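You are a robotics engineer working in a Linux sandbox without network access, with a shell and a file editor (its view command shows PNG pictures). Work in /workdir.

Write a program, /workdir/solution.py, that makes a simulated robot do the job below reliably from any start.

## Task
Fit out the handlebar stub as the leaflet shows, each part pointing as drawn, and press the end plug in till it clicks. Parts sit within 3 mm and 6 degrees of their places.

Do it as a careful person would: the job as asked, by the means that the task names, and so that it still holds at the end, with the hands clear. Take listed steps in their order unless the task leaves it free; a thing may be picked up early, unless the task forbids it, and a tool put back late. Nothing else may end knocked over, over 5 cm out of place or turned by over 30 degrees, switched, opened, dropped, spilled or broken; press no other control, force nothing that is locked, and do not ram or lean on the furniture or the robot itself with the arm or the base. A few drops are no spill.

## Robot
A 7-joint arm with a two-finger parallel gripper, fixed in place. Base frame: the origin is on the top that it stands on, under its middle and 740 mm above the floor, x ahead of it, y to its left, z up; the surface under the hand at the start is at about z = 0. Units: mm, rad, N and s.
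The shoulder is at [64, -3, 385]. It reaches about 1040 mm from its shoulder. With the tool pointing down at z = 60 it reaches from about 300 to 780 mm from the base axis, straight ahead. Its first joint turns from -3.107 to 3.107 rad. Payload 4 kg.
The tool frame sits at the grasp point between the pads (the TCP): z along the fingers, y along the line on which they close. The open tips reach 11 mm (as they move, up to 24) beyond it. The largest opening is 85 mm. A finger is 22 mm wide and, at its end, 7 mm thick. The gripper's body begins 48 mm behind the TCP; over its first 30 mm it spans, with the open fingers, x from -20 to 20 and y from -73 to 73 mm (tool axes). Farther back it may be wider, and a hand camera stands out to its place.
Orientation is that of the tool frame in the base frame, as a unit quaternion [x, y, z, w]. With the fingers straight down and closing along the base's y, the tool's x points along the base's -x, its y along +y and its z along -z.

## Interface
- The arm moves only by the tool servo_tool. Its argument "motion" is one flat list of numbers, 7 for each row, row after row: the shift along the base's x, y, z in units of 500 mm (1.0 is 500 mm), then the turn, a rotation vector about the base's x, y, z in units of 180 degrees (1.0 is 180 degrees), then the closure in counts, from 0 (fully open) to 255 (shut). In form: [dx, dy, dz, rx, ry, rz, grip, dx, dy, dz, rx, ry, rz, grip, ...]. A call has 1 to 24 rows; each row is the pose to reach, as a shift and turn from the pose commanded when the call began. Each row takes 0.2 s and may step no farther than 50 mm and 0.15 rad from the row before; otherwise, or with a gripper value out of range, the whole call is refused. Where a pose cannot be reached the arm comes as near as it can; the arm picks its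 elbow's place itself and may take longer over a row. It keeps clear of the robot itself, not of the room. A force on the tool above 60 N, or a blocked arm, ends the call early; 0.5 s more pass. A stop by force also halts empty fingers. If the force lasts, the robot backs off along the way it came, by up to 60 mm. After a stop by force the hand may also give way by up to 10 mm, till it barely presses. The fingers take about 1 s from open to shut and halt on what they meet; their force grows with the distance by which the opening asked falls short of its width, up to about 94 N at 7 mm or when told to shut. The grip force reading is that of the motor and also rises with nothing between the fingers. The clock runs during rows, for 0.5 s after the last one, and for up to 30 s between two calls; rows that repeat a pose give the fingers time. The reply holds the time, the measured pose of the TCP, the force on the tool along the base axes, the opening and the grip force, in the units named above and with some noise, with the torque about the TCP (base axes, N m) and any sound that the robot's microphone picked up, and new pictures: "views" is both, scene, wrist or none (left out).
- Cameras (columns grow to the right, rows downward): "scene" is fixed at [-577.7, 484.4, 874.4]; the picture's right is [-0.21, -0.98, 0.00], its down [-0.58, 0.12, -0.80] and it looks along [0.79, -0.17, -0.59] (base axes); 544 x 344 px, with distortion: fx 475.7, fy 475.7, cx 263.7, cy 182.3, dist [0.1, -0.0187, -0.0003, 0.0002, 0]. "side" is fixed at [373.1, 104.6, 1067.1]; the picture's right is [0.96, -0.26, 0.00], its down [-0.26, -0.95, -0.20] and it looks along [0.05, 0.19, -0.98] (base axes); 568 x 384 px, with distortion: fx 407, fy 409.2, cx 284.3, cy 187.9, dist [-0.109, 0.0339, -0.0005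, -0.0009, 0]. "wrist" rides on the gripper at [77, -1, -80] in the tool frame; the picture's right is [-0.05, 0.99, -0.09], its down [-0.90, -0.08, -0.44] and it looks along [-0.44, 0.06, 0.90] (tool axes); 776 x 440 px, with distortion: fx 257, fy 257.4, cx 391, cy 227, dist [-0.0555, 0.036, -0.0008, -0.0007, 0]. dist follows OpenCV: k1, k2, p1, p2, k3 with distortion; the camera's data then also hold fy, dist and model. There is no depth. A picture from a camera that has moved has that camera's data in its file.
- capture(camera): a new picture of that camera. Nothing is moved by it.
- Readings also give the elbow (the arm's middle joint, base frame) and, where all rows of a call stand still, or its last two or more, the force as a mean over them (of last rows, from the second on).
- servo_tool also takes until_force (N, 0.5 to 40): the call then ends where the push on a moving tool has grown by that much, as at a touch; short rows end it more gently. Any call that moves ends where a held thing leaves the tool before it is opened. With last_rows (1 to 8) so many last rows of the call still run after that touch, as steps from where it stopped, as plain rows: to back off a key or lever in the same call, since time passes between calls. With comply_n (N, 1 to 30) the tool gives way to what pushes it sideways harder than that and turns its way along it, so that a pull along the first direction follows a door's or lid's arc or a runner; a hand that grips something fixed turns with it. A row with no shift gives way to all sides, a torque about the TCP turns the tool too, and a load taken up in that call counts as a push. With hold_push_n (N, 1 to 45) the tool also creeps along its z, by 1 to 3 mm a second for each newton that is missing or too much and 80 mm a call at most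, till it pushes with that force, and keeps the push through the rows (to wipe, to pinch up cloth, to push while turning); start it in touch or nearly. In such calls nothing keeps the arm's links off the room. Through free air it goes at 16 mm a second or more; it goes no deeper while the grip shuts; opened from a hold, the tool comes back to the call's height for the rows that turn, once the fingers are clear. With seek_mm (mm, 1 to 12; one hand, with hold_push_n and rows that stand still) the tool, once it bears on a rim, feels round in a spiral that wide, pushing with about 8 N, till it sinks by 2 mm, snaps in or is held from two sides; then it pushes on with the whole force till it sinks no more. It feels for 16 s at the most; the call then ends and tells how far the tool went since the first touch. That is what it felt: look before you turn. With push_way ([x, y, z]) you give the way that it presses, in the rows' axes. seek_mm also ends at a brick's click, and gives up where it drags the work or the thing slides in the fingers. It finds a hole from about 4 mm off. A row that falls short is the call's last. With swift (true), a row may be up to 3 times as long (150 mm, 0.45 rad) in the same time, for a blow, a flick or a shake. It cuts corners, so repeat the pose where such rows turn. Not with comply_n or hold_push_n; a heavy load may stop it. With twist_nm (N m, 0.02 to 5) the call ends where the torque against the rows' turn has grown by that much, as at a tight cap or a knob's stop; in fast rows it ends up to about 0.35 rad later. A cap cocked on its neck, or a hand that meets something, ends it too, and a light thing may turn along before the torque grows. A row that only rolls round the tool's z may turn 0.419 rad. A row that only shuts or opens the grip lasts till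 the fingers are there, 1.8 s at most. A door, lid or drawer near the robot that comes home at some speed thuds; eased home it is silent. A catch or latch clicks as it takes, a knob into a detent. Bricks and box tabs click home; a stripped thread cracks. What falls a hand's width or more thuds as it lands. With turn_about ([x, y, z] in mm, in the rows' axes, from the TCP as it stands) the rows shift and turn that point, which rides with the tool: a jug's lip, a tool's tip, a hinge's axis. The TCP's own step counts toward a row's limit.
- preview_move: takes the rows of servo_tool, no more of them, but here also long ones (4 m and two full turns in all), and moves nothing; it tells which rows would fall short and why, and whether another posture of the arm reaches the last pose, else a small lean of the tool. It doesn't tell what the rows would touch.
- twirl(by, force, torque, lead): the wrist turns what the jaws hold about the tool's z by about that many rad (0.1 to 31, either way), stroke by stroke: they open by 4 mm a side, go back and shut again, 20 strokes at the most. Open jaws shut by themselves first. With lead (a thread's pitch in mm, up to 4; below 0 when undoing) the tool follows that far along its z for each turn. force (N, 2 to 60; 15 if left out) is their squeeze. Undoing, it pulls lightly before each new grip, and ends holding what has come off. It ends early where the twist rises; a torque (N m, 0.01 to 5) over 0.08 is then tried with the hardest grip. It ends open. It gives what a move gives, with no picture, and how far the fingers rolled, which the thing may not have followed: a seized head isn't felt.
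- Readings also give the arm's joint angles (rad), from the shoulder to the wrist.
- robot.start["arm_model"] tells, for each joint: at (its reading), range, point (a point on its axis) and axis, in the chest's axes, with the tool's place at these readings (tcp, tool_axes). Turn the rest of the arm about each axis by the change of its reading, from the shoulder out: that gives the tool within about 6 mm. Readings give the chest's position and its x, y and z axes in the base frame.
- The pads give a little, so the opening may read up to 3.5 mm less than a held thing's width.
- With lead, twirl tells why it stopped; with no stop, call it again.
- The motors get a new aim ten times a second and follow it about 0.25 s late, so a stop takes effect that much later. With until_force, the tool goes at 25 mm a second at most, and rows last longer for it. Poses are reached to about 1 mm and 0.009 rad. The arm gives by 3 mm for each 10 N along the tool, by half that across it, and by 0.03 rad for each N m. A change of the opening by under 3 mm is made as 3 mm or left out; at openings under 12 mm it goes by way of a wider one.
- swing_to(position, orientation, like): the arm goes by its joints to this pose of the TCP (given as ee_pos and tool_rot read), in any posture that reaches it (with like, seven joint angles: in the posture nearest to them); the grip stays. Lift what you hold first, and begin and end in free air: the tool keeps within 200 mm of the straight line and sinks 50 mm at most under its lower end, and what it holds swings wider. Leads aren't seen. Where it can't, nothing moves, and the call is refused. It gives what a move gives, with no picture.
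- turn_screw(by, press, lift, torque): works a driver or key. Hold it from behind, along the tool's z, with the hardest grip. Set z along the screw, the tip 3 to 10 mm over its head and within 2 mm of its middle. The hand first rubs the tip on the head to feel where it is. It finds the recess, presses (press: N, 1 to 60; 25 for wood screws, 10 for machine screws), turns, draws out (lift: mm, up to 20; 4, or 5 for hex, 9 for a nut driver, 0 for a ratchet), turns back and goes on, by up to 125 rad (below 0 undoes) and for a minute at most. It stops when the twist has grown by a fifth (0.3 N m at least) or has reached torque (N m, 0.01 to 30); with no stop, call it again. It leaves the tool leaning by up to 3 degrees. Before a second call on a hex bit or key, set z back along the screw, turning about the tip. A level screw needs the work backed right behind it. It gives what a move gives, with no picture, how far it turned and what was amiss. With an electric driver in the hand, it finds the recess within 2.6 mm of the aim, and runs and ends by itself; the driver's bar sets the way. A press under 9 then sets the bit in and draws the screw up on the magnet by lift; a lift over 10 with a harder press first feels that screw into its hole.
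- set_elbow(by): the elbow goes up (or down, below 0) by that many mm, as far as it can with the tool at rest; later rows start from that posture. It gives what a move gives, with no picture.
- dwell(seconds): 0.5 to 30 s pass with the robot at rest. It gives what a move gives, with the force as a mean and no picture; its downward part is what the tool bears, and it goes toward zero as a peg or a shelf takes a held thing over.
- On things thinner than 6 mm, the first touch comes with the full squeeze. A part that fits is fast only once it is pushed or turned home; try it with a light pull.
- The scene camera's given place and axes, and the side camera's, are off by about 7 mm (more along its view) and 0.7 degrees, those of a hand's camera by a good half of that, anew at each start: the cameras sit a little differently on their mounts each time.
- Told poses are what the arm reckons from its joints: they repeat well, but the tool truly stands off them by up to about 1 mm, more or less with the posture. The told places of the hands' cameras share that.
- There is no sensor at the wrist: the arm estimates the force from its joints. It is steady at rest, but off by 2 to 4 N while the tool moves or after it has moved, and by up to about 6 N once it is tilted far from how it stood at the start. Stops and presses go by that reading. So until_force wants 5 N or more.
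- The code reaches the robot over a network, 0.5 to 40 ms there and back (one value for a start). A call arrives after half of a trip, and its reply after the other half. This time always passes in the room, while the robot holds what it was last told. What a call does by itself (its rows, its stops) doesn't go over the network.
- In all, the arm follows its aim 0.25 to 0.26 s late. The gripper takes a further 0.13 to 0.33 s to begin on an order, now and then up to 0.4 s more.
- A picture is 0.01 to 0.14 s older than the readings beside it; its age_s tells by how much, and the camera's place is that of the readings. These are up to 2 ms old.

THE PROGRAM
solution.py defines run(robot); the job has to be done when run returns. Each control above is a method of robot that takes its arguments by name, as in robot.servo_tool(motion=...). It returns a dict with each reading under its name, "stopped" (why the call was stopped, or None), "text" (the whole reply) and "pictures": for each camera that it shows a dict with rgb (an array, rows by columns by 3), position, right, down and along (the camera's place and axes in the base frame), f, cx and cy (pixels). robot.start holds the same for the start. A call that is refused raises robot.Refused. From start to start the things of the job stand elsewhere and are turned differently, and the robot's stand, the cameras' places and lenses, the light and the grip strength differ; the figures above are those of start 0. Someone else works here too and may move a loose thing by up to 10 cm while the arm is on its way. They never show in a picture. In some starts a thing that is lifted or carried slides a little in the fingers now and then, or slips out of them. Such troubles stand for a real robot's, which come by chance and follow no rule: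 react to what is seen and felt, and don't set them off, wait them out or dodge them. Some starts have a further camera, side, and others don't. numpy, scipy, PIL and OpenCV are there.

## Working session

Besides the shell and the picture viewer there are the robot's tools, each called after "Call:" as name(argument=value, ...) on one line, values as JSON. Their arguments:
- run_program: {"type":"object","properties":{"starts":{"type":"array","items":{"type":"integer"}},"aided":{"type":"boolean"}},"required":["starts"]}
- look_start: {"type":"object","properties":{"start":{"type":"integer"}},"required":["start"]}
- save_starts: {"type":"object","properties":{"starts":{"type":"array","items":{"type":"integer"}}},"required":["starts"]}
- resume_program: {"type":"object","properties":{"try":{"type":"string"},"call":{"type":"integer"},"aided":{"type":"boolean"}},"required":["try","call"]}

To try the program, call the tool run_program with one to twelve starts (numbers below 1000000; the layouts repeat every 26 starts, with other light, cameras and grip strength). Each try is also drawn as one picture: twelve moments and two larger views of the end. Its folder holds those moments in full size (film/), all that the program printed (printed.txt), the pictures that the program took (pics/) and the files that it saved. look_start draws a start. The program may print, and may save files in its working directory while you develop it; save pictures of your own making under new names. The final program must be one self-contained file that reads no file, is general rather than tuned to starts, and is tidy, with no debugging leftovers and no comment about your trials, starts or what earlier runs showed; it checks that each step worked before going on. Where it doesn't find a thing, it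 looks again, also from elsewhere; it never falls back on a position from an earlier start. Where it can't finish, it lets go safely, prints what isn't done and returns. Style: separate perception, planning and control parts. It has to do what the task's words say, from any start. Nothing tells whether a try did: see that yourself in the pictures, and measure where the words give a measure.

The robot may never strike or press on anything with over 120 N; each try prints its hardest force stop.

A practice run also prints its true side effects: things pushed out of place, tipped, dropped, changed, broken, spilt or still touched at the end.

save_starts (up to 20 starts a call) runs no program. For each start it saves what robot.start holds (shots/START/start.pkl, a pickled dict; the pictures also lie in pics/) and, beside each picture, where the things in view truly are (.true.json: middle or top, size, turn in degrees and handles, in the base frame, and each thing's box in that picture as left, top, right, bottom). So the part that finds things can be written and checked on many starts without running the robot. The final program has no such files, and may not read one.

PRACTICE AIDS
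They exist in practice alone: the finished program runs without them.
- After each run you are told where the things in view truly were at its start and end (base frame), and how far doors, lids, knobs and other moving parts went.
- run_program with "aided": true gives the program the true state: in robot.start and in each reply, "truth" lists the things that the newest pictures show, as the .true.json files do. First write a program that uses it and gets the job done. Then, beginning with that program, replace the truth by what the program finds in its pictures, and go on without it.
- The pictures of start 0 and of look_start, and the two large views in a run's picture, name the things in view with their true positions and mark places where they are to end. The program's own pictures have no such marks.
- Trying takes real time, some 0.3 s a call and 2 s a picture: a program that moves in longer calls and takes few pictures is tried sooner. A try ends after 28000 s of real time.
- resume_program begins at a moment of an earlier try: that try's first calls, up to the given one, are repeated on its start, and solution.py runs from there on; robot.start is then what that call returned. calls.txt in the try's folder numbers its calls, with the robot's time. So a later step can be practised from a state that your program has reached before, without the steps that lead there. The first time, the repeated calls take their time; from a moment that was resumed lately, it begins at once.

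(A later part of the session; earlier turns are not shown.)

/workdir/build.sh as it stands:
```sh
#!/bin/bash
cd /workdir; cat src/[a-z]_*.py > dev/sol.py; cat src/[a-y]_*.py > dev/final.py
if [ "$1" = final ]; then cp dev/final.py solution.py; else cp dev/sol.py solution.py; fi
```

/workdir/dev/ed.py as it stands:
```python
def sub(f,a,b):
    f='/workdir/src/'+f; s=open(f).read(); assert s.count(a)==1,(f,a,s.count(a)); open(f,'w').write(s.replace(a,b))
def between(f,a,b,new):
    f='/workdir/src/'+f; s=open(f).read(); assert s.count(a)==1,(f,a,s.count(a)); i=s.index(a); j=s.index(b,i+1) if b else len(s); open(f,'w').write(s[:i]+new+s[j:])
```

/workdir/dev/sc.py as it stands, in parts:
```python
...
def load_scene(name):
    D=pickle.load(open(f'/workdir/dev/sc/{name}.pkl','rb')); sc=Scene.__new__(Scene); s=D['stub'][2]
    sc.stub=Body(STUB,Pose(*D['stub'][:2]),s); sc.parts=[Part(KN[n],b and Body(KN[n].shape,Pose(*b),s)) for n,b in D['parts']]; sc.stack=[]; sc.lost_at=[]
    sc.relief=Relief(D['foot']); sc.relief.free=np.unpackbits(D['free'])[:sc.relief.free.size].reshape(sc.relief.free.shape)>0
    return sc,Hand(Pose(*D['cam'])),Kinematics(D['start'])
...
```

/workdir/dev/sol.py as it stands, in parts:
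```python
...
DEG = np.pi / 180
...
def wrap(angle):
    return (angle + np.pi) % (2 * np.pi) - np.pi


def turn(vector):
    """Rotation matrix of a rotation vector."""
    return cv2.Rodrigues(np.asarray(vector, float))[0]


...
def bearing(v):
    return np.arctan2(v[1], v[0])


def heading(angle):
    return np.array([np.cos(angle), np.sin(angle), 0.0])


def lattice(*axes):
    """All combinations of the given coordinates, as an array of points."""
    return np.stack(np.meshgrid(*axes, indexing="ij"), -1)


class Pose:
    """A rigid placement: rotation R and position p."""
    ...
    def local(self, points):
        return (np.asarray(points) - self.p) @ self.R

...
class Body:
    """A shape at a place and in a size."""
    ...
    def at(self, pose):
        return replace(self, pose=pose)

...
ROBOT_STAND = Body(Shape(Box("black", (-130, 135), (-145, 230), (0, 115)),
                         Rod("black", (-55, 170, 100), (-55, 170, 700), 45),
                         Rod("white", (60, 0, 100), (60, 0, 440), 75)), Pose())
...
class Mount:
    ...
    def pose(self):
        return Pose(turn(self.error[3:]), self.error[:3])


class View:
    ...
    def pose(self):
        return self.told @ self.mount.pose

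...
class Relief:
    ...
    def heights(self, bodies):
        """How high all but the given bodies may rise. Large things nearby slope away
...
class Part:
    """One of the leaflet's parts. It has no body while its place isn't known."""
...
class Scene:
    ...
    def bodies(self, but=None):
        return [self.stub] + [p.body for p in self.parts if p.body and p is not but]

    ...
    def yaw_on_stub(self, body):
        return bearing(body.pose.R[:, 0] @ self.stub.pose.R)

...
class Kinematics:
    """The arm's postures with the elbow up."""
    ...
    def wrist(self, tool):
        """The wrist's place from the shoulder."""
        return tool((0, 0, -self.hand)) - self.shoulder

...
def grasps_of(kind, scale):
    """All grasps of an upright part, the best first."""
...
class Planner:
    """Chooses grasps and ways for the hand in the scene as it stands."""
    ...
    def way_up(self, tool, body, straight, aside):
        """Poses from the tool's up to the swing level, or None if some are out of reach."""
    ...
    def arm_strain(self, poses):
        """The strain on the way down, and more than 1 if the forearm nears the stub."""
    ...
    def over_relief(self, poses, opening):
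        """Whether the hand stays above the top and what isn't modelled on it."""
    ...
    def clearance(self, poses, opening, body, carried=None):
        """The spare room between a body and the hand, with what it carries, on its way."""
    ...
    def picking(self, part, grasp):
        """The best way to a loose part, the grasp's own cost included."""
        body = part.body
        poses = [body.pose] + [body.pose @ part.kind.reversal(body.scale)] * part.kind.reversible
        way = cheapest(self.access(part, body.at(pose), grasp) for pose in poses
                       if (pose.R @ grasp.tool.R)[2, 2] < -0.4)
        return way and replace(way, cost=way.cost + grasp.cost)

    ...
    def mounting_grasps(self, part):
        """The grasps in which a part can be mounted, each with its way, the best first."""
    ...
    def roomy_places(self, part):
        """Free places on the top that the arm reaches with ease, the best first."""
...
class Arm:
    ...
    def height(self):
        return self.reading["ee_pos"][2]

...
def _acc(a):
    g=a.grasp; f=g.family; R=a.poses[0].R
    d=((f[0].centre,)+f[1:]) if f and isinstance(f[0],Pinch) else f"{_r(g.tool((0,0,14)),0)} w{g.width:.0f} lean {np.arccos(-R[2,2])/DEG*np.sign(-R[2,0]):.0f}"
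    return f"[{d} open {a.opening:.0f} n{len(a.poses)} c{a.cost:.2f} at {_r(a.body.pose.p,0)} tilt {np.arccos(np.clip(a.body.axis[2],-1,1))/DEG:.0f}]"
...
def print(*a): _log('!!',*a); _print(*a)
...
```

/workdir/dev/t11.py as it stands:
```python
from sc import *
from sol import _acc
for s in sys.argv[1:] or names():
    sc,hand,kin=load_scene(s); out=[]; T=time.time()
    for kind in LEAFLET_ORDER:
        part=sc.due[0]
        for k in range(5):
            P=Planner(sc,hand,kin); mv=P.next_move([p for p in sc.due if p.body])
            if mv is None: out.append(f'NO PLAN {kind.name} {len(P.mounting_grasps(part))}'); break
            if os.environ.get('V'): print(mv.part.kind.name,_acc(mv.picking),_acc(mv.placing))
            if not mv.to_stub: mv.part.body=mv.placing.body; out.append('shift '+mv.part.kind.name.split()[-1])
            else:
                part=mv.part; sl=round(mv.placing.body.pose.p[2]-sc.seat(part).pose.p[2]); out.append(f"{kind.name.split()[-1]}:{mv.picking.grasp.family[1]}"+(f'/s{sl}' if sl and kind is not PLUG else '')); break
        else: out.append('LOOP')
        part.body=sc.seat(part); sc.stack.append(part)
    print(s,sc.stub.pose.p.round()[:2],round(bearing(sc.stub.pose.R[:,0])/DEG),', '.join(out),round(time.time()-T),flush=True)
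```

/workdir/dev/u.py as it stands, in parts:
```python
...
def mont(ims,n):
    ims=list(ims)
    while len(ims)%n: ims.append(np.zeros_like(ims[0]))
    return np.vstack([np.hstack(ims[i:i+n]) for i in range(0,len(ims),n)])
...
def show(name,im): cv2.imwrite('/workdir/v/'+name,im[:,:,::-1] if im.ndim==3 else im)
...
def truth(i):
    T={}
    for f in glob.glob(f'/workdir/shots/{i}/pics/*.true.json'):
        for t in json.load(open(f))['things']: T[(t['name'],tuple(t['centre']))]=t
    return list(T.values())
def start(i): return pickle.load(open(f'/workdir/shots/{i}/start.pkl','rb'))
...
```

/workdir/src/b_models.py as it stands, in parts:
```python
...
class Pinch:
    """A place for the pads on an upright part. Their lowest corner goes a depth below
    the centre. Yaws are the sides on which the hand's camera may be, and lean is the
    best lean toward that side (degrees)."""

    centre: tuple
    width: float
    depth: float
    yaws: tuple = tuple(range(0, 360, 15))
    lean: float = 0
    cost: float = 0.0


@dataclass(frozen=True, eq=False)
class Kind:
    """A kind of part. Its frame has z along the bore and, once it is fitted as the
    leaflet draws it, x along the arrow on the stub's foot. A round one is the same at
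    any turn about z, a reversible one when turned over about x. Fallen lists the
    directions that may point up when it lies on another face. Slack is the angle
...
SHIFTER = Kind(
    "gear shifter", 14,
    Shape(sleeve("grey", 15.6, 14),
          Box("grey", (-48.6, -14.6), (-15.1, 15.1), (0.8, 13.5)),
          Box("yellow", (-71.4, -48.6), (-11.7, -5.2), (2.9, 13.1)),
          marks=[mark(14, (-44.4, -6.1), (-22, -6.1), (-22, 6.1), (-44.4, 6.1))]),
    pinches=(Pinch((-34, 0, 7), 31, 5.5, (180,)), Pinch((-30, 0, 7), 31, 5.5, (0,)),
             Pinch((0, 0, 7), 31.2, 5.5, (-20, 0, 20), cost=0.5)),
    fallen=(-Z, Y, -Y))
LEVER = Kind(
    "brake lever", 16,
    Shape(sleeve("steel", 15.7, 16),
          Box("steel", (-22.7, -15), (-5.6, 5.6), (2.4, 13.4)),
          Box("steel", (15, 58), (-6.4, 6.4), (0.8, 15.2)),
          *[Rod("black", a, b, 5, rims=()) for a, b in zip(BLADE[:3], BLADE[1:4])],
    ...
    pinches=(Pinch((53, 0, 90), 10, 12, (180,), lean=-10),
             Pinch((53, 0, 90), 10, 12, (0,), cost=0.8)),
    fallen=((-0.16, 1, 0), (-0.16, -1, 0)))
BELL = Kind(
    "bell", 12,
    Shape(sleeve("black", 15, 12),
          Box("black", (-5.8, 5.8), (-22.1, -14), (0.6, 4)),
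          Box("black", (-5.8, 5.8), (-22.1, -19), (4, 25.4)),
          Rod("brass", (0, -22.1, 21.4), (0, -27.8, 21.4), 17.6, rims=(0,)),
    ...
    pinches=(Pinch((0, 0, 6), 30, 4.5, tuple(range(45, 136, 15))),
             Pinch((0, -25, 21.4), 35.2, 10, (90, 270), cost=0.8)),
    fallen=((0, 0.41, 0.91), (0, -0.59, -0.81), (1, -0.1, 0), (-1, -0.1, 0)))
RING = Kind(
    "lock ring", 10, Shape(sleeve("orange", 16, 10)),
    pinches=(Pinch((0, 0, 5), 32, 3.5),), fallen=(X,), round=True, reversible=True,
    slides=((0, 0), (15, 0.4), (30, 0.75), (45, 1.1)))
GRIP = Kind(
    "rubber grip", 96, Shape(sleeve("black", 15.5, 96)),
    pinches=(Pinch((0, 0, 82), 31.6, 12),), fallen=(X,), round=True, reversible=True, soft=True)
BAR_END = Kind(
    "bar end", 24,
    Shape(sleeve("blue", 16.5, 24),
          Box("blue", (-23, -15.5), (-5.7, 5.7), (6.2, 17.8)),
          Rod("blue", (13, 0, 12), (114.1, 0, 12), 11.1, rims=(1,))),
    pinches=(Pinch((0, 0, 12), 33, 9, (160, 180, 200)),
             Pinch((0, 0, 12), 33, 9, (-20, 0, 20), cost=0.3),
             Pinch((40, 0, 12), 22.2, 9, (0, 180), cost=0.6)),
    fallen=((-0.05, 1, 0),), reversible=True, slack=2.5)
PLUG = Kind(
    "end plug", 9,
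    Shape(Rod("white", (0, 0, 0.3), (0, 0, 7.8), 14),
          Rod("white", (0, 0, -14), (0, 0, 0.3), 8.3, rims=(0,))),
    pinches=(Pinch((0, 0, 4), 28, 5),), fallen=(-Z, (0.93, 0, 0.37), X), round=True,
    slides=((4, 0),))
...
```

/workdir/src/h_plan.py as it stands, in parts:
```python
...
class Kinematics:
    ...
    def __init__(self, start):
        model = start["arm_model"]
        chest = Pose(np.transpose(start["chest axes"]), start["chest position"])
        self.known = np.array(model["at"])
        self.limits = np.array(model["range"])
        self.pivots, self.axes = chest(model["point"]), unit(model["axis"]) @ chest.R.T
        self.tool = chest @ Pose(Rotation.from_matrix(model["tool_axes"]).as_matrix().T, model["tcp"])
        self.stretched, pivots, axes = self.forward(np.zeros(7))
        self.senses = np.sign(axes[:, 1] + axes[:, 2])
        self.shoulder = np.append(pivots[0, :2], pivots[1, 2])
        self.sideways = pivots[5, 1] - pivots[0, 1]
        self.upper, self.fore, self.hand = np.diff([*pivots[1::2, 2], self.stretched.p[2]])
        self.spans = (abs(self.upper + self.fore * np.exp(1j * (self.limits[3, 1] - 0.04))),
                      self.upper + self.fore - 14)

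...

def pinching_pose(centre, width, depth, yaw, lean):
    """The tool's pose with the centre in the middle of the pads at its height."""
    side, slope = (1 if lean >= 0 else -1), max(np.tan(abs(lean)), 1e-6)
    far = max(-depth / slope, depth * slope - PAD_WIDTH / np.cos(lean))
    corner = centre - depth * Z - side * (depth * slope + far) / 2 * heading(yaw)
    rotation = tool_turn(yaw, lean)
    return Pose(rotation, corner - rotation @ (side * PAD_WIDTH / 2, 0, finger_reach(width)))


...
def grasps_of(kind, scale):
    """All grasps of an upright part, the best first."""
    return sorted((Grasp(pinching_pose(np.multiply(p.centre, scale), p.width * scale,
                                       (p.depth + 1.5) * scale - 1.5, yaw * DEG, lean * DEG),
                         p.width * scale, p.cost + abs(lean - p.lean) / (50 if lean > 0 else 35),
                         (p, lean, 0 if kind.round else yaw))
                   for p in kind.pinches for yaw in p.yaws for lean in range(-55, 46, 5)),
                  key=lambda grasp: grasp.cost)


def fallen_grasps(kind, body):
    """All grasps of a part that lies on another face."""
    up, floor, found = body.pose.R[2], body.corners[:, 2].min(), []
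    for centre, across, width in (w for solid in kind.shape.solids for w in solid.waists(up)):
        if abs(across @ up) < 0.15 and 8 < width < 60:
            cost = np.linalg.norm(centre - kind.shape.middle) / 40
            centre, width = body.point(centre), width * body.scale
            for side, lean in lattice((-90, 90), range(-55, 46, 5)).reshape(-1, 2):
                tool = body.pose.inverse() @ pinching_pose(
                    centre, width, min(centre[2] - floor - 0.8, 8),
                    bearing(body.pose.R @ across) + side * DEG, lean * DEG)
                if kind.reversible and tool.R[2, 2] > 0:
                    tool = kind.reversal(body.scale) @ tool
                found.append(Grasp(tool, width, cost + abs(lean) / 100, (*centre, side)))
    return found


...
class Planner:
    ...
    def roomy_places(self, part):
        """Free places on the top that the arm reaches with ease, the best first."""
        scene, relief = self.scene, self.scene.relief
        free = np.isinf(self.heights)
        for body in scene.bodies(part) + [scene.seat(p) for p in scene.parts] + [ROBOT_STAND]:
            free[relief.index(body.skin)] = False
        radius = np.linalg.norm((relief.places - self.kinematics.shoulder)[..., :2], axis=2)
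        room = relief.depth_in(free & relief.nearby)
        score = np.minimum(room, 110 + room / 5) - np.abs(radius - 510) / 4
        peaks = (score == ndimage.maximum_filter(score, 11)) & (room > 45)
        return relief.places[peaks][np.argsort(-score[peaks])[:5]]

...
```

```bash
cd /workdir/dev && V=1 python t11.py 0 | head -6; cat > map.py <<'EOF'
from sc import *
def draw(sc,P,n=620,extra=()):
    H=P.heights; im=cv2.applyColorMap(np.uint8(np.clip(np.where(np.isinf(H),0,H+30),0,255)),cv2.COLORMAP_BONE)
    k=n/130; im=cv2.resize(im[25:155,25:155],(n,n),interpolation=cv2.INTER_NEAREST); o=sc.relief.places[25,25]
    px=lambda p:(int(((p[1]-o[1])/6+.5)*k),int(((p[0]-o[0])/6+.5)*k))
    for b in sc.bodies()+[ROBOT_STAND]:
        for p in b.skin: cv2.circle(im,px(p),0,(255,200,0),-1)
    for b in extra:
        for p in b.skin: cv2.circle(im,px(p),0,(0,255,0),-1)
    for p in P.roomy_places(sc.parts[0]): cv2.circle(im,px(p),4,(255,0,0),-1)
    return im
if __name__=='__main__':
    ims=[]
    for s in sys.argv[1:]:
        sc,hand,kin=load_scene(s); ims.append(draw(sc,Planner(sc,hand,kin)))
    show('a.jpg',mont(ims,min(2,len(ims))))
EOF
python map.py 0 3; python - <<'EOF'
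from sc import *
from sol import _acc
sc,hand,kin=load_scene(3); P=Planner(sc,hand,kin); p=sc.parts[0]
print([(q.kind.name,sc.stub.pose.local(q.body.pose.p).round(),round(sc.yaw_on_stub(q.body)/DEG)) for q in sc.parts])
for g,w in P.mounting_grasps(p): print(_acc(w),[b.kind.name for b in w.blockers])
for q in sc.parts[:3]:
    W=[w for w in (P.picking(q,g) for g in grasps_of(q.kind,P.scale)) if w]
    print(q.kind.name,len(W),[(_acc(w),[b.kind.name for b in w.blockers]) for w in sorted(W,key=lambda w:w.cost)[:2]])
EOF
```

```text
gear shifter [((-34, 0, 7), 25, 180) open 47 n2 c0.50 at [448.0, 243.0, -1.0] tilt 0] [((-34, 0, 7), 25, 180) open 38 n2 c0.20 at [371.0, 320.0, 20.0] tilt 0]
brake lever [((53, 0, 90), -10, 180) open 27 n2 c0.00 at [471.0, 459.0, -1.0] tilt 0] [((53, 0, 90), -10, 180) open 18 n2 c0.20 at [371.0, 320.0, 33.0] tilt 0]
bell [((0, 0, 6), -5, 90) open 46 n2 c0.14 at [295.0, 402.0, -1.0] tilt 0] [((0, 0, 6), -5, 90) open 46 n2 c4.00 at [575.0, 78.0, -3.0] tilt 0]
bell [((0, 0, 6), 0, 75) open 46 n2 c0.00 at [575.0, 78.0, -3.0] tilt 0] [((0, 0, 6), 0, 75) open 46 n2 c4.00 at [575.0, 78.0, -3.0] tilt 0]
bell [((0, 0, 6), 0, 75) open 46 n2 c0.00 at [575.0, 78.0, -3.0] tilt 0] [((0, 0, 6), 0, 75) open 46 n2 c4.00 at [575.0, 78.0, -3.0] tilt 0]
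bell [((0, 0, 6), 0, 75) open 46 n2 c0.00 at [575.0, 78.0, -3.0] tilt 0] [((0, 0, 6), 0, 75) open 46 n2 c4.00 at [575.0, 78.0, -3.0] tilt 0]
[('gear shifter', array([341.,  62.,  -0.]), -49), ('brake lever', array([-43., 126.,  -0.]), -63), ('bell', array([118.,  13.,  -0.]), 107), ('lock ring', array([ 89., -61.,  -0.]), -2), ('rubber grip', array([-130.,   14.,   -0.]), -3), ('lock ring', array([ -50., -114.,   -0.]), -2), ('bar end', array([ 205., -237.,   -0.]), 154), ('end plug', array([45., 93., 14.]), -2)]
[((-34, 0, 7), 25, 180) open 40 n2 c2.31 at [453.0, 263.0, 41.0] tilt 0] []
[((-34, 0, 7), 30, 180) open 40 n2 c2.61 at [453.0, 263.0, 41.0] tilt 0] []
[((-34, 0, 7), 35, 180) open 40 n2 c4.20 at [453.0, 263.0, 16.0] tilt 0] ['rubber grip']
[((-34, 0, 7), 40, 180) open 40 n2 c4.20 at [453.0, 263.0, 16.0] tilt 0] ['rubber grip']
[((-34, 0, 7), 45, 180) open 40 n2 c4.20 at [453.0, 263.0, 16.0] tilt 0] ['rubber grip']
gear shifter 0 []
brake lever 18 [('[((53, 0, 90), 5, 180) open 28 n2 c0.30 at [405.0, 387.0, -6.0] tilt 0]', []), ('[((53, 0, 90), 10, 180) open 28 n2 c0.40 at [405.0, 387.0, -6.0] tilt 0]', [])]
bell 29 [('[((0, 0, 6), -5, 75) open 48 n2 c0.25 at [570.0, 280.0, -6.0] tilt 0]', []), ('[((0, 0, 6), -10, 75) open 48 n2 c0.46 at [570.0, 280.0, -6.0] tilt 0]', [])]
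```

View /workdir/v/a.jpg

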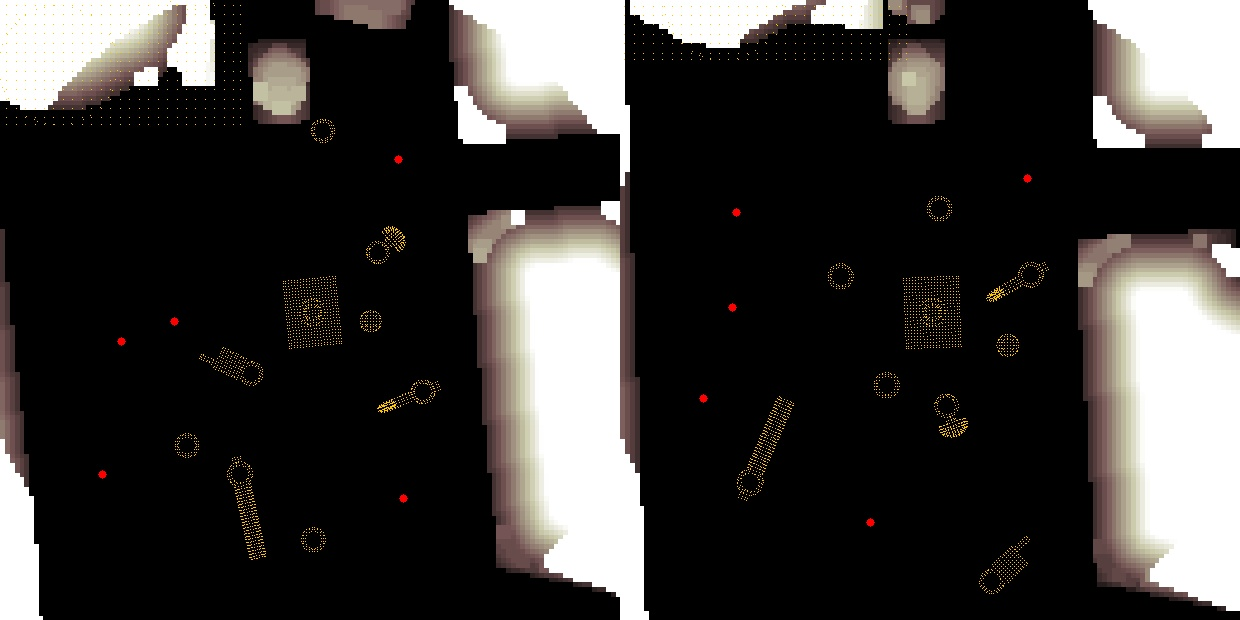

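```bash
cd /workdir/dev && python - <<'EOF'
from sc import *
for s in range(40):
    T=truth(s); kin=Kinematics(start(s)); out=[]; n=0
    for t in T:
        d=np.array(t['centre'])-kin.shoulder; r=np.hypot(*d[:2])
        if t['name'] in N:
            n+=1
            if r>690 or r<260: out.append(f"{t['name'].split()[-1]} r{r:.0f} y{wrap(t['yaw']*DEG-bearing(d))/DEG:.0f}")
        if 'stub' in t['name']: out.insert(0,f"STUB r{r:.0f} b{bearing(d)/DEG:.0f} y{wrap(t['yaw']*DEG-bearing(d))/DEG:.0f}")
    print(s,n,kin.shoulder.round(),'; '.join(out))
print(kin.upper,kin.fore,kin.hand,kin.spans)
EOF
```

```text
0 8 [ 60.   0. 385.] 
1 8 [ 60.  -0. 385.] lever r727 y144; bell r805 y-140; ring r883 y70
2 8 [ 60.  -0. 385.] bell r737 y162
3 8 [ 60.   0. 385.] shifter r799 y-73
4 8 [ 60.   0. 385.] grip r735 y-177
5 8 [ 60.  -0. 385.] shifter r707 y80; grip r247 y-161
6 8 [ 60.  -0. 385.] bell r702 y149; end r818 y40
7 8 [ 60.   0. 385.] grip r245 y-134
8 8 [ 60.  -0. 385.] bell r705 y-98
9 8 [ 60.   0. 385.] ring r760 y148
10 8 [ 60.   0. 385.] bell r763 y-97; end r711 y-87
11 8 [ 60.  -0. 385.] end r230 y-8
12 8 [ 60.  -0. 385.] shifter r821 y-28; bell r718 y-86; ring r811 y-76
13 8 [ 60.   0. 385.] lever r697 y-173; bell r837 y144; ring r758 y157
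14 8 [ 60.  -0. 385.] shifter r698 y-57
15 8 [ 60.  -0. 385.] shifter r729 y8
16 8 [ 60.  -0. 385.] bell r848 y-170
17 8 [ 60.  -0. 385.] shifter r732 y-64
18 8 [ 60.   0. 385.] ring r751 y-20; end r771 y-69; plug r245 y40
19 8 [ 60.  -0. 385.] bell r703 y110
20 8 [ 60.   0. 385.] shifter r720 y157
21 8 [ 60.  -0. 385.] shifter r720 y-118; ring r781 y-83
22 8 [ 60.   0. 385.] 
23 8 [ 60.  -0. 385.] shifter r700 y-39
24 8 [ 60.   0. 385.] bell r756 y-70; ring r705 y-142
25 8 [ 60.  -0. 385.] 
26 8 [ 60.   0. 385.] 
27 8 [ 60.   0. 385.] lever r727 y144; bell r804 y-140; ring r882 y70
28 8 [ 60.   0. 385.] bell r737 y162
29 8 [ 60.  -0. 385.] shifter r799 y-73
30 8 [ 60.  -0. 385.] grip r735 y-177
31 8 [ 60.   0. 385.] shifter r707 y80; grip r246 y-161
32 8 [ 60.  -0. 385.] bell r702 y149; end r817 y40
33 8 [ 60.   0. 385.] grip r245 y-134
34 8 [ 60.   0. 385.] bell r705 y-98
35 8 [ 60.  -0. 385.] ring r760 y148
36 8 [ 60.   0. 385.] bell r763 y-97; end r711 y-87
37 8 [ 60.   0. 385.] end r230 y-8
38 8 [ 60.   0. 385.] shifter r821 y-28; bell r718 y-86; ring r811 y-76
39 8 [ 60.   0. 385.] lever r697 y-173; bell r837 y143; ring r758 y157
420.8217098889361 314.3655073036142 309.50028809067885 (np.float64(255.78120857193892), np.float64(721.1872171925503))
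```

```bash
cd /workdir && cat > /tmp/e4.py <<'EOF'
import sys; sys.path.insert(0,'/workdir/dev')
from ed import *
f='b_models.py'
sub(f,'''    best lean toward that side (degrees)."""''','''    best lean toward that side (degrees). Spots tell where on the pads the centre may
    lie, from -1 at one edge to 1 at the other."""''')
sub(f,'''    cost: float = 0.0
''','''    cost: float = 0.0
    spots: tuple = (0,)


def awkward_pinch(width, height):
    """On the bored body from any side, if only with the edges of the pads."""
    return Pinch((0, 0, height / 2), width, height / 2 - 1.5, cost=2.5, spots=(0, -0.8, 0.8))
''')
sub(f,'''(-20, 0, 20), cost=0.5)),''','''(-20, 0, 20), cost=0.5), awkward_pinch(31.2, 14)),''')
sub(f,'''(0,), cost=0.8)),''','''(0,), cost=0.8), awkward_pinch(31.4, 16)),''')
sub(f,'''(90, 270), cost=0.8)),''','''(90, 270), cost=0.8), awkward_pinch(30, 12)),''')
sub(f,'''(0, 180), cost=0.6)),''','''(0, 180), cost=0.6), awkward_pinch(33, 24)),''')
f='h_plan.py'
sub(f,'''def pinching_pose(centre, width, depth, yaw, lean):
    """The tool's pose with the centre in the middle of the pads at its height."""''','''def pinching_pose(centre, width, depth, yaw, lean, spot=0):
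    """The tool's pose with the centre at a spot of the pads' breadth at its height."""''')
sub(f,'''    corner = centre - depth * Z - side * (depth * slope + far) / 2 * heading(yaw)''','''    corner = centre - depth * Z - side * np.interp(spot, (-1, 1), (far, depth * slope)) * heading(yaw)''')
between(f,'    return sorted((Grasp(pinching_pose(np.multiply(p.centre','def fallen_grasps','''    found = [Grasp(pinching_pose(np.multiply(p.centre, scale), p.width * scale,
                                 (p.depth + 1.5) * scale - 1.5, yaw * DEG, lean * DEG, spot),
                   p.width * scale, p.cost + abs(lean - p.lean) / (50 if lean > 0 else 35) + abs(spot),
                   (p, lean, 0 if kind.round else yaw, spot))
             for p in kind.pinches for yaw in p.yaws for lean in LEANS for spot in p.spots]
    return sorted(found, key=lambda grasp: grasp.cost)


''')
sub(f,'lattice((-90, 90), range(-55, 46, 5))','lattice((-90, 90), LEANS)')
sub(f,'''@dataclass(frozen=True, eq=False)
class Grasp:''','''LEANS = range(-55, 46, 5)


@dataclass(frozen=True, eq=False)
class Grasp:''')
sub(f,'''        return relief.places[peaks][np.argsort(-score[peaks])[:5]]''','''        return [(x, y, scene.level) for x, y, _ in relief.places[peaks][np.argsort(-score[peaks])[:5]]]''')
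EOF
python /tmp/e4.py; ./build.sh; cd dev; V=1 python t11.py 0 3 | cut -c1-230
```

```text
gear shifter [((-34, 0, 7), 25, 180, 0) open 47 n2 c0.50 at [448.0, 243.0, -1.0] tilt 0] [((-34, 0, 7), 25, 180, 0) open 38 n2 c0.20 at [371.0, 320.0, 20.0] tilt 0]
brake lever [((53, 0, 90), -10, 180, 0) open 27 n2 c0.00 at [471.0, 459.0, -1.0] tilt 0] [((53, 0, 90), -10, 180, 0) open 18 n2 c0.20 at [371.0, 320.0, 33.0] tilt 0]
bell [((0, 0, 6), -5, 90, 0) open 46 n2 c0.14 at [295.0, 402.0, -1.0] tilt 0] [((0, 0, 6), -5, 90, 0) open 46 n2 c0.00 at [564.0, 75.0, -1.0] tilt 0]
bell [((0, 0, 6), 45, 90, 0) open 46 n2 c1.02 at [564.0, 75.0, -1.0] tilt 0] [((0, 0, 6), 45, 90, 0) open 37 n2 c0.20 at [371.0, 320.0, 49.0] tilt 0]
lock ring [((0, 0, 5), 45, 0, 0) open 48 n2 c0.90 at [538.0, 162.0, -1.0] tilt 0] [((0, 0, 5), 45, 0, 0) open 39 n2 c0.20 at [371.0, 320.0, 60.0] tilt 0]
rubber grip [((0, 0, 82), 0, 0, 0) open 48 n2 c0.00 at [142.0, 333.0, -1.0] tilt 0] [((0, 0, 82), 0, 0, 0) open 39 n2 c0.20 at [371.0, 320.0, 69.0] tilt 0]
lock ring [((0, 0, 5), 0, 0, 0) open 48 n2 c0.00 at [657.0, 321.0, -1.0] tilt 0] [((0, 0, 5), 0, 0, 0) open 39 n2 c0.20 at [371.0, 320.0, 160.0] tilt 0]
bar end [((0, 0, 12), 0, 160, 0) open 49 n2 c0.00 at [574.0, 229.0, -1.0] tilt 0] [((0, 0, 12), 0, 160, 0) open 40 n2 c0.20 at [371.0, 320.0, 169.0] tilt 0]
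end plug [((0, 0, 4), 10, 0, 0) open 44 n2 c0.20 at [382.0, 393.0, 13.0] tilt 0] [((0, 0, 4), 10, 0, 0) open 35 n2 c0.20 at [371.0, 320.0, 199.0] tilt 0]
0 [371. 320.] 6 shifter:25, lever:-10, shift bell, bell:45, ring:45, grip:0, ring:0, end:0, plug:10 17
brake lever [((53, 0, 90), 5, 180, 0) open 28 n2 c0.30 at [405.0, 387.0, -6.0] tilt 0] [((53, 0, 90), 5, 180, 0) open 19 n2 c0.20 at [453.0, 263.0, 29.0] tilt 0]
bell [((0, -25, 21.4), -15, 90, 0) open 53 n3 c1.84 at [570.0, 280.0, -6.0] tilt 0] [((0, -25, 21.4), -15, 90, 0) open 44 n2 c2.20 at [453.0, 263.0, 70.0] tilt 0]
lock ring [((0, 0, 5), 45, 0, 0) open 50 n2 c0.90 at [407.0, 147.0, -6.0] tilt 0] [((0, 0, 5), 45, 0, 0) open 41 n2 c0.20 at [453.0, 263.0, 57.0] tilt 0]
rubber grip [((0, 0, 82), 0, 0, 0) open 49 n2 c0.00 at [322.0, 272.0, -6.0] tilt 0] [((0, 0, 82), 0, 0, 0) open 40 n2 c0.20 at [453.0, 263.0, 67.0] tilt 0]
lock ring [((0, 0, 5), 0, 0, 0) open 50 n2 c0.00 at [544.0, 205.0, -6.0] tilt 0] [((0, 0, 5), 0, 0, 0) open 41 n2 c0.20 at [453.0, 263.0, 162.0] tilt 0]
bar end [((0, 0, 12), 0, 160, 0) open 51 n2 c0.00 at [666.0, 33.0, -6.0] tilt 0] [((0, 0, 12), 0, 160, 0) open 42 n2 c0.20 at [453.0, 263.0, 172.0] tilt 0]
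end plug [((0, 0, 4), 0, 0, 0) open 46 n2 c0.00 at [494.0, 358.0, 8.0] tilt 0] [((0, 0, 4), 0, 0, 0) open 37 n2 c0.20 at [453.0, 263.0, 202.0] tilt 0]
3 [453. 263.] 2 NO PLAN gear shifter 5, lever:5, bell:-15/s25, ring:45, grip:0, ring:0, end:0, plug:0 21
```

```bash
cd /workdir/dev; python - <<'EOF'
from sc import *
from sol import _acc
sc,hand,kin=load_scene(3); P=Planner(sc,hand,kin); p=sc.parts[0]; b=p.body
print(b.pose.p, np.hypot(*(b.pose.p-kin.shoulder)[:2]), bearing((kin.shoulder-b.pose.p)@b.pose.R)/DEG)
L=[]
for g in grasps_of(p.kind,P.scale):
    T=b.pose@g.tool; w=np.linalg.norm(kin.wrist(T))
    if w<745:
        c=[P.clearance([T,T],g.width+s,b) for s in(4,9,18)]
        if c[0]>-1: 
            poses=P.way_up(T,b,60,0*Z)
            L.append((round(w),g.family[1:],np.round(c,1).tolist(),poses and (round(P.arm_strain(poses),1),P.over_relief(poses,g.width+9),round(P.clearance(poses,g.width+9,b),1))))
for l in sorted(L)[:25]: print(l)
EOF
```

```text
[791.00622865 337.7138067   -6.25817613] 805.3046666201084 -108.693813920769
(703, (-30, 30, 0.8), [-0.8999999761581421, -0.699999988079071, 2.799999952316284], (np.int64(0), True, np.float32(-0.7)))
(703, (30, 210, 0.8), [-0.8999999761581421, -0.699999988079071, 2.799999952316284], (np.int64(0), True, np.float32(-0.7)))
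(718, (-25, 30, 0.8), [-0.4000000059604645, -0.30000001192092896, 3.299999952316284], (np.int64(0), True, np.float32(-0.3)))
(718, (25, 210, 0.8), [-0.4000000059604645, -0.30000001192092896, 3.299999952316284], (np.int64(0), True, np.float32(-0.3)))
(720, (-50, 15, 0.8), [-0.0, 1.2000000476837158, 5.300000190734863], (np.int64(0), False, np.float32(1.2)))
(721, (-55, 15, 0.8), [-0.800000011920929, 0.8999999761581421, 3.700000047683716], (np.int64(0), False, np.float32(0.9)))
(721, (-45, 15, 0.8), [0.8999999761581421, 1.600000023841858, 5.699999809265137], None)
(721, (45, 195, 0.8), [0.8999999761581421, 1.600000023841858, 5.699999809265137], None)
(725, (-40, 15, 0.8), [1.100000023841858, 2.4000000953674316, 5.900000095367432], None)
(725, (40, 195, 0.8), [1.100000023841858, 2.4000000953674316, 5.900000095367432], None)
(728, (-35, 15, 0), [-0.8999999761581421, 0.8999999761581421, 5.0], None)
(728, (35, 195, 0), [-0.8999999761581421, 0.8999999761581421, 5.0], None)
(730, (-35, 15, 0.8), [1.100000023841858, 3.0999999046325684, 6.400000095367432], None)
(730, (35, 195, 0.8), [1.100000023841858, 3.0999999046325684, 6.400000095367432], None)
(735, (-30, 15, 0), [-0.6000000238418579, 1.0, 5.300000190734863], None)
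(735, (-20, 30, 0.8), [-0.0, 0.10000000149011612, 3.5], None)
(735, (20, 210, 0.8), [-0.0, 0.10000000149011612, 3.5], None)
(735, (30, 195, 0), [-0.6000000238418579, 1.0, 5.300000190734863], None)
(737, (-30, 15, 0.8), [1.100000023841858, 3.5999999046325684, 6.800000190734863], None)
(737, (30, 195, 0.8), [1.100000023841858, 3.5999999046325684, 6.800000190734863], None)
(744, (-25, 15, 0), [-0.699999988079071, 1.0, 5.300000190734863], None)
(744, (25, 195, 0), [-0.699999988079071, 1.0, 5.300000190734863], None)
```

```bash
cd /workdir && cat > /tmp/e5.py <<'EOF'
import sys; sys.path.insert(0,'/workdir/dev')
from ed import *
f='b_models.py'
sub(f,'''height / 2 - 1.5, cost=2.5, spots=(0, -0.8, 0.8))''','''height / 2 - 1.5, tuple(range(0, 360, 10)),
                 cost=2.5, spots=(0, -0.8, 0.8))''')
sub(f,'''cost=0.5), awkward_pinch(31.2, 14)),''','''cost=0.5), awkward_pinch(31.2, 14),
             Pinch((-16.5, 0, 7), 64.4, 5.5, (90, 270), cost=1.5, spots=(-0.7, 0.7))),''')
sub('h_plan.py','self.upper + self.fore - 14','self.upper + self.fore - 11')
EOF
python /tmp/e5.py; ./build.sh; cd dev; cat > t17.py <<'EOF'
from sc import *
sc,hand,kin=load_scene(3); sc.relief.free[:]=True
sc.stub=sc.stub.at(Pose(p=(200,600,sc.level)))
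for k in (SHIFTER,LEVER,BELL,BAR_END,RING,GRIP,PLUG):
    p=Part(k); sc.parts=[p]; P=Planner(sc,hand,kin); P.heights[:]=-np.inf; out=[]
    b=Body(k.shape,Pose(p=(0,0,sc.level+(14 if k is PLUG else 0))),P.scale)
    G=[g for g in grasps_of(k,P.scale) if P.clearance([b.pose@g.tool]*2,g.width+4,b)>0]
    for yaw in ([0] if k.round else range(0,360,15)):
        for r in range(960,600,-15):
            p.body=b.at(Pose(turn(Z*yaw*DEG),b.pose.p+(60+r,0,0)))
            if any(P.picking(p,g) for g in G): break
        out.append(r)
    print(k.name,len(G),out)
EOF
python t17.py
```

```text
gear shifter 409 [960, 960, 930, 885, 855, 810, 810, 810, 870, 930, 960, 960, 960, 960, 960, 930, 870, 810, 765, 795, 855, 885, 930, 960]
brake lever 498 [960, 960, 960, 945, 915, 855, 795, 765, 810, 900, 960, 960, 960, 960, 960, 900, 810, 765, 795, 855, 915, 945, 960, 960]
bell 475 [795, 855, 915, 945, 960, 960, 960, 960, 960, 945, 915, 855, 795, 765, 795, 870, 930, 960, 960, 960, 930, 870, 795, 765]
bar end 770 [960, 960, 960, 945, 915, 855, 795, 840, 885, 915, 945, 960, 960, 960, 945, 915, 885, 840, 795, 855, 915, 945, 960, 960]
lock ring 504 [960]
rubber grip 504 [960]
end plug 504 [960]
```

Call:
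run_program(starts=[0,1,2,3], aided=true)

```text
start 0: the program ran to its end; ended at 514 s after 227 calls; force stops 0; side effects: none; picture: runs/015_start0/film.png
truly, at the start (base frame, mm): gear shifter middle [436.0, 219.0, 7.0], turned 64.0 degrees; brake lever middle [479.0, 441.0, 50.0], turned -68.0 degrees; brass bell middle [288.0, 412.0, 19.0], turned -139.0 degrees; lock ring middle [657.0, 321.0, 5.0], turned -64.0 degrees; rubber grip middle [143.0, 333.0, 45.0], turned 31.0 degrees; lock ring middle [538.0, 163.0, 5.0], turned 38.0 degrees; blue bar end middle [617.0, 238.0, 11.0], turned 12.0 degrees; end plug middle [382.0, 394.0, 11.0], turned -112.0 degrees; brass thumb nut middle [83.0, 282.0, 110.0], turned 6.0 degrees; clamping flange middle [83.0, 282.0, 97.0], turned 6.0 degrees; felt wheel middle [83.0, 282.0, 83.0], turned 6.0 degrees; worn wheel middle [83.0, 282.0, 65.0], turned 6.0 degrees; arbor shaft middle [83.0, 282.0, 62.0], turned 6.0 degrees
truly, at the end (base frame, mm): gear shifter middle [344.0, 318.0, 28.0], turned 6.0 degrees; brake lever middle [392.0, 322.0, 84.0], turned 5.0 degrees; brass bell middle [288.0, 412.0, 19.0], turned -139.0 degrees; lock ring middle [657.0, 321.0, 5.0], turned -64.0 degrees; rubber grip middle [143.0, 333.0, 45.0], turned 31.0 degrees; lock ring middle [538.0, 163.0, 5.0], turned 38.0 degrees; blue bar end middle [617.0, 238.0, 11.0], turned 12.0 degrees; end plug middle [382.0, 394.0, 11.0], turned -112.0 degrees; brass thumb nut middle [83.0, 282.0, 110.0], turned 6.0 degrees; clamping flange middle [83.0, 282.0, 97.0], turned 6.0 degrees; felt wheel middle [83.0, 282.0, 83.0], turned 6.0 degrees; worn wheel middle [83.0, 282.0, 65.0], turned 6.0 degrees; arbor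 leaflet middle [-68.0, 587.0, 136.0], turned 6.0 degrees; scrap tray middle [-51.0, 390.0, 13.0], turned -15.0 degrees
Step 2, brake lever: the hand has no way to it.
Step 2, brake lever: a move was refused (it found no way there; nothing moved).
Step 2, brake lever: a move was refused (it found no way there; nothing moved).
Step 2, brake lever: a move was refused (it found no way there; nothing moved).
Step 2, brake lever: a move was refused (it found no way there; nothing moved).
Step 2, brake lever: a move was refused (it found no way there; nothing moved).
Step 2, brake lever: a move was refused (it found no way there; nothing moved).
Step 2, brake lever: a move was refused (it found no way there; nothing moved).
Step 2, brake lever: a move was refused (it found no way there; nothing moved).
Step 2, brake lever: a move was refused (it found no way there; nothing moved).
Step 2, brake lever: a move was refused (it found no way there; nothing moved).
Step 2, brake lever: a move was refused (it found no way there; nothing moved).
Step 2, brake lever: a move was refused (it found no way there; nothing moved).
Step 2, brake lever: a move was refused (it found no way there; nothing moved).
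Step 2, brake lever: a move was refused (it found no way there; nothing moved).
Step 2, brake lever: a move was refused (it found no way there; nothing moved).
Step 2, brake lever: a move was refused (it found no way there; nothing moved).
Step 2, brake lever: a move was refused (it found no way there; nothing moved).
Step 2, brake lever: a move was refused (it found no way there; nothing moved).
Step 2, brake lever: a move was refused (it found no way there; nothing moved).
Step 2, brake lever: a move was refused (it found no way there; nothing moved).
Step 2, brake lever: a move was refused (it found no way there; nothing moved).
Step 2, brake lever: a move was refused (it found no way there; nothing moved).
Traceback (most recent call last):
  File "solution.py", line 2276, in run
    try: _run(_Proxy(robot))
         ~~~~^^^^^^^^^^^^^^^
  File "solution.py", line 2213, in run
    Job(robot).run()
    ~~~~~~~~~~~~~~^^
  File "solution.py", line 2209, in run
    self.fit(count + 1)
    ~~~~~~~~^^^^^^^^^^^
  File "solution.py", line 2204, in fit
    raise Setback("too many tries failed")
<run_path>.Setback: too many tries failed

start 1: the program ran to its end; ended at 3098 s after 1173 calls; force stops 0; side effects: none; picture: runs/015_start1/film.png
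truly, at the start (base frame, mm): gear shifter middle [663.0, 272.0, 1.0], turned -134.0 degrees; brake lever middle [784.0, 69.0, 48.0], turned 149.0 degrees; brass bell middle [806.0, 301.0, 14.0], turned -118.0 degrees; lock ring middle [891.0, 297.0, -1.0], turned 90.0 degrees; rubber grip middle [366.0, 122.0, 43.0], turned -175.0 degrees; lock ring middle [453.0, 122.0, -1.0], turned 29.0 degrees; blue bar end middle [636.0, 105.0, 6.0], turned 135.0 degrees; end plug middle [591.0, 349.0, 5.0], turned -20.0 degrees; brass thumb nut middle [256.0, 223.0, 107.0], turned 1.0 degrees; clamping flange middle [256.0, 223.0, 93.0], turned 1.0 degrees; felt wheel middle [256.0, 223.0, 80.0], turned 1.0 degrees; worn wheel middle [256.0, 223.0, 61.0], turned 1.0 degrees; arbor shaft middle [256.0, 223.0, 58.0], turned 1.0 degrees
truly, at the end (base frame, mm): gear shifter middle [517.0, 240.0, 23.0], turned 2.0 degrees; brake lever middle [564.0, 148.0, 36.0], turned -179.0 degrees; brass bell middle [806.0, 301.0, 14.0], turned -118.0 degrees; lock ring middle [891.0, 297.0, -1.0], turned 90.0 degrees; rubber grip middle [366.0, 122.0, 43.0], turned -175.0 degrees; lock ring middle [453.0, 122.0, -1.0], turned 29.0 degrees; blue bar end middle [626.0, 92.0, 6.0], turned 165.0 degrees; end plug middle [591.0, 349.0, 5.0], turned -20.0 degrees; brass thumb nut middle [256.0, 223.0, 107.0], turned 1.0 degrees; clamping flange middle [256.0, 223.0, 93.0], turned 1.0 degrees; felt wheel middle [256.0, 223.0, 80.0], turned 1.0 degrees; worn wheel middle [256.0, 223.0, 61.0], turned 1.0 degrees; arbor shaft middle [256.0, 223.0, 58.0], turned 1.0 degrees; handlebar leaflet middle [655.0, 546.0, 118.0], turned 1.0 degrees; arbor leaflet middle [128.0, 539.0, 118.0], turned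 1.0 degrees
Step 2, brake lever: it slipped out of the fingers.
Step 2, brake lever: things aren't where they were.
Step 2, brake lever: the hand has no way to it.
Step 2, brake lever: things aren't where they were.
Step 2, brake lever: the hand has no way to it.
Step 2, brake lever: the hand has no way to it.
Step 2, brake lever: the hand has no way to it.
Step 2, brake lever: the hand has no way to it.
Step 2, brake lever: the hand has no way to it.
Step 2, brake lever: the hand has no way to it.
Step 2, brake lever: the hand has no way to it.
Step 2, brake lever: the hand has no way to it.
Step 2, brake lever: the hand has no way to it.
Step 2, brake lever: the hand has no way to it.
Step 2, brake lever: the hand has no way to it.
Step 2, brake lever: the hand has no way to it.
Step 2, brake lever: the hand has no way to it.
Step 2, brake lever: the hand has no way to it.
Step 2, brake lever: the hand has no way to it.
Step 2, brake lever: the hand has no way to it.
Step 2, brake lever: the hand has no way to it.
Step 2, brake lever: the hand has no way to it.
Step 2, brake lever: the hand has no way to it.
Step 2, brake lever: the hand has no way to it.
Traceback (most recent call last):
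  File "solution.py", line 2276, in run
    try: _run(_Proxy(robot))
         ~~~~^^^^^^^^^^^^^^^
  File "solution.py", line 2213, in run
    Job(robot).run()
    ~~~~~~~~~~~~~~^^
  File "solution.py", line 2209, in run
    self.fit(count + 1)
    ~~~~~~~~^^^^^^^^^^^
  File "solution.py", line 2204, in fit
    raise Setback("too many tries failed")
<run_path>.Setback: too many tries failed

start 2: the program ran to its end; ended at 3107 s after 1214 calls; force stops 0; side effects: none; picture: runs/015_start2/film.png
truly, at the start (base frame, mm): gear shifter middle [580.0, 274.0, -2.0], turned -47.0 degrees; brake lever middle [352.0, 162.0, 46.0], turned 43.0 degrees; brass bell middle [717.0, 334.0, 12.0], turned -171.0 degrees; lock ring middle [670.0, 104.0, -4.0], turned 131.0 degrees; rubber grip middle [336.0, 372.0, 41.0], turned -132.0 degrees; lock ring middle [496.0, 321.0, -4.0], turned -14.0 degrees; blue bar end middle [525.0, 144.0, 3.0], turned 110.0 degrees; end plug middle [246.0, 208.0, 3.0], turned -142.0 degrees
truly, at the end (base frame, mm): gear shifter middle [371.0, 302.0, 22.0], turned 3.0 degrees; brake lever middle [424.0, 305.0, 84.0], turned 4.0 degrees; brass bell middle [717.0, 334.0, 12.0], turned -171.0 degrees; lock ring middle [670.0, 104.0, -4.0], turned 131.0 degrees; rubber grip middle [336.0, 372.0, 41.0], turned -132.0 degrees; lock ring middle [508.0, 354.0, -4.0], turned -2.0 degrees; blue bar end middle [525.0, 144.0, 3.0], turned 110.0 degrees; end plug middle [246.0, 208.0, 3.0], turned -142.0 degrees; brass thumb nut middle [111.0, 275.0, 107.0], turned 4.0 degrees; clamping flange middle [111.0, 275.0, 93.0], turned 4.0 degrees; felt wheel middle [111.0, 275.0, 79.0], turned 4.0 degrees; worn wheel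 middle [111.0, 275.0, 60.0], turned 4.0 degrees; arbor shaft middle [111.0, 275.0, 57.0], turned 4.0 degrees; handlebar leaflet middle [583.0, 604.0, 134.0], turned -2.0 degrees; arbor leaflet middle [-29.0, 586.0, 134.0], turned 4.0 degrees
Step 2, brake lever: it slipped out of the fingers.
Step 2, brake lever: things aren't where they were.
Step 2, brake lever: it slid in the fingers.
Step 2, brake lever: it slid in the fingers.
Step 2, brake lever: the hand has no way to it.
Step 2, brake lever: the hand has no way to it.
Step 2, brake lever: the hand has no way to it.
Step 2, brake lever: things aren't where they were.
Step 2, brake lever: it wasn't found.
Step 2, brake lever: the hand has no way to it.
Step 2, brake lever: the hand has no way to it.
Step 2, brake lever: the hand has no way to it.
Step 2, brake lever: the hand has no way to it.
Step 2, brake lever: the hand has no way to it.
Step 2, brake lever: the hand has no way to it.
Step 2, brake lever: the hand has no way to it.
Step 2, brake lever: the hand has no way to it.
Step 2, brake lever: the hand has no way to it.
Step 2, brake lever: the hand has no way to it.
Step 2, brake lever: the hand has no way to it.
Step 2, brake lever: the hand has no way to it.
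Step 2, brake lever: the hand has no way to it.
Traceback (most recent call last):
  File "solution.py", line 2276, in run
    try: _run(_Proxy(robot))
         ~~~~^^^^^^^^^^^^^^^
  File "solution.py", line 2213, in run
    Job(robot).run()
    ~~~~~~~~~~~~~~^^
  File "solution.py", line 2209, in run
    self.fit(count + 1)
    ~~~~~~~~^^^^^^^^^^^
  File "solution.py", line 2204, in fit
    raise Setback("too many tries failed")
<run_path>.Setback: too many tries failed

start 3: the program ran to its end; ended at 377 s after 71 calls; force stops 0; side effects: stub shifter is still touched; picture: runs/015_start3/film.png
truly, at the start (base frame, mm): gear shifter middle [772.0, 362.0, 2.0], turned -46.0 degrees; brake lever middle [410.0, 378.0, 51.0], turned -71.0 degrees; brass bell middle [584.0, 287.0, 16.0], turned 109.0 degrees; lock ring middle [408.0, 149.0, 0.0], turned -72.0 degrees; rubber grip middle [323.0, 273.0, 46.0], turned -124.0 degrees; lock ring middle [545.0, 207.0, 0.0], turned 40.0 degrees; blue bar end middle [623.0, 56.0, 7.0], turned 157.0 degrees; end plug middle [467.0, 348.0, 7.0], turned 11.0 degrees
truly, at the end (base frame, mm): gear shifter middle [765.0, 356.0, 293.0], turned -46.0 degrees; brake lever middle [410.0, 378.0, 51.0], turned -71.0 degrees; brass bell middle [584.0, 287.0, 16.0], turned 109.0 degrees; lock ring middle [408.0, 149.0, 0.0], turned -72.0 degrees; rubber grip middle [323.0, 273.0, 46.0], turned -124.0 degrees; lock ring middle [545.0, 207.0, 0.0], turned 40.0 degrees; blue bar end middle [623.0, 56.0, 7.0], turned 157.0 degrees; end plug middle [467.0, 348.0, 7.0], turned 11.0 degrees; handlebar leaflet middle [570.0, 555.0, 125.0], turned 4.0 degrees
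Step 1, gear shifter: a move was refused (it found no way there; nothing moved).
Step 1, gear shifter: a move was refused (it found no way there; nothing moved).
Step 1, gear shifter: a move was refused (it found no way there; nothing moved).
Step 1, gear shifter: a move was refused (it found no way there; nothing moved).
Step 1, gear shifter: a move was refused (it found no way there; nothing moved).
Step 1, gear shifter: a move was refused (it found no way there; nothing moved).
Step 1, gear shifter: a move was refused (it found no way there; nothing moved).
Step 1, gear shifter: a move was refused (it found no way there; nothing moved).
Step 1, gear shifter: a move was refused (it found no way there; nothing moved).
Step 1, gear shifter: a move was refused (it found no way there; nothing moved).
Step 1, gear shifter: a move was refused (it found no way there; nothing moved).
Step 1, gear shifter: a move was refused (it found no way there; nothing moved).
Step 1, gear shifter: a move was refused (it found no way there; nothing moved).
Step 1, gear shifter: a move was refused (it found no way there; nothing moved).
Step 1, gear shifter: a move was refused (it found no way there; nothing moved).
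Step 1, gear shifter: a move was refused (it found no way there; nothing moved).
Step 1, gear shifter: a move was refused (it found no way there; nothing moved).
Step 1, gear shifter: a move was refused (it found no way there; nothing moved).
Step 1, gear shifter: a move was refused (it found no way there; nothing moved).
Step 1, gear shifter: a move was refused (it found no way there; nothing moved).
Step 1, gear shifter: a move was refused (it found no way there; nothing moved).
Step 1, gear shifter: a move was refused (it found no way there; nothing moved).
Step 1, gear shifter: a move was refused (it found no way there; nothing moved).
Step 1, gear shifter: a move was refused (it found no way there; nothing moved).
Traceback (most recent call last):
  File "solution.py", line 2276, in run
    try: _run(_Proxy(robot))
         ~~~~^^^^^^^^^^^^^^^
  File "solution.py", line 2213, in run
    Job(robot).run()
    ~~~~~~~~~~~~~~^^
  File "solution.py", line 2209, in run
    self.fit(count + 1)
    ~~~~~~~~^^^^^^^^^^^
  File "solution.py", line 2204, in fit
    raise Setback("too many tries failed")
<run_path>.Setback: too many tries failed
```

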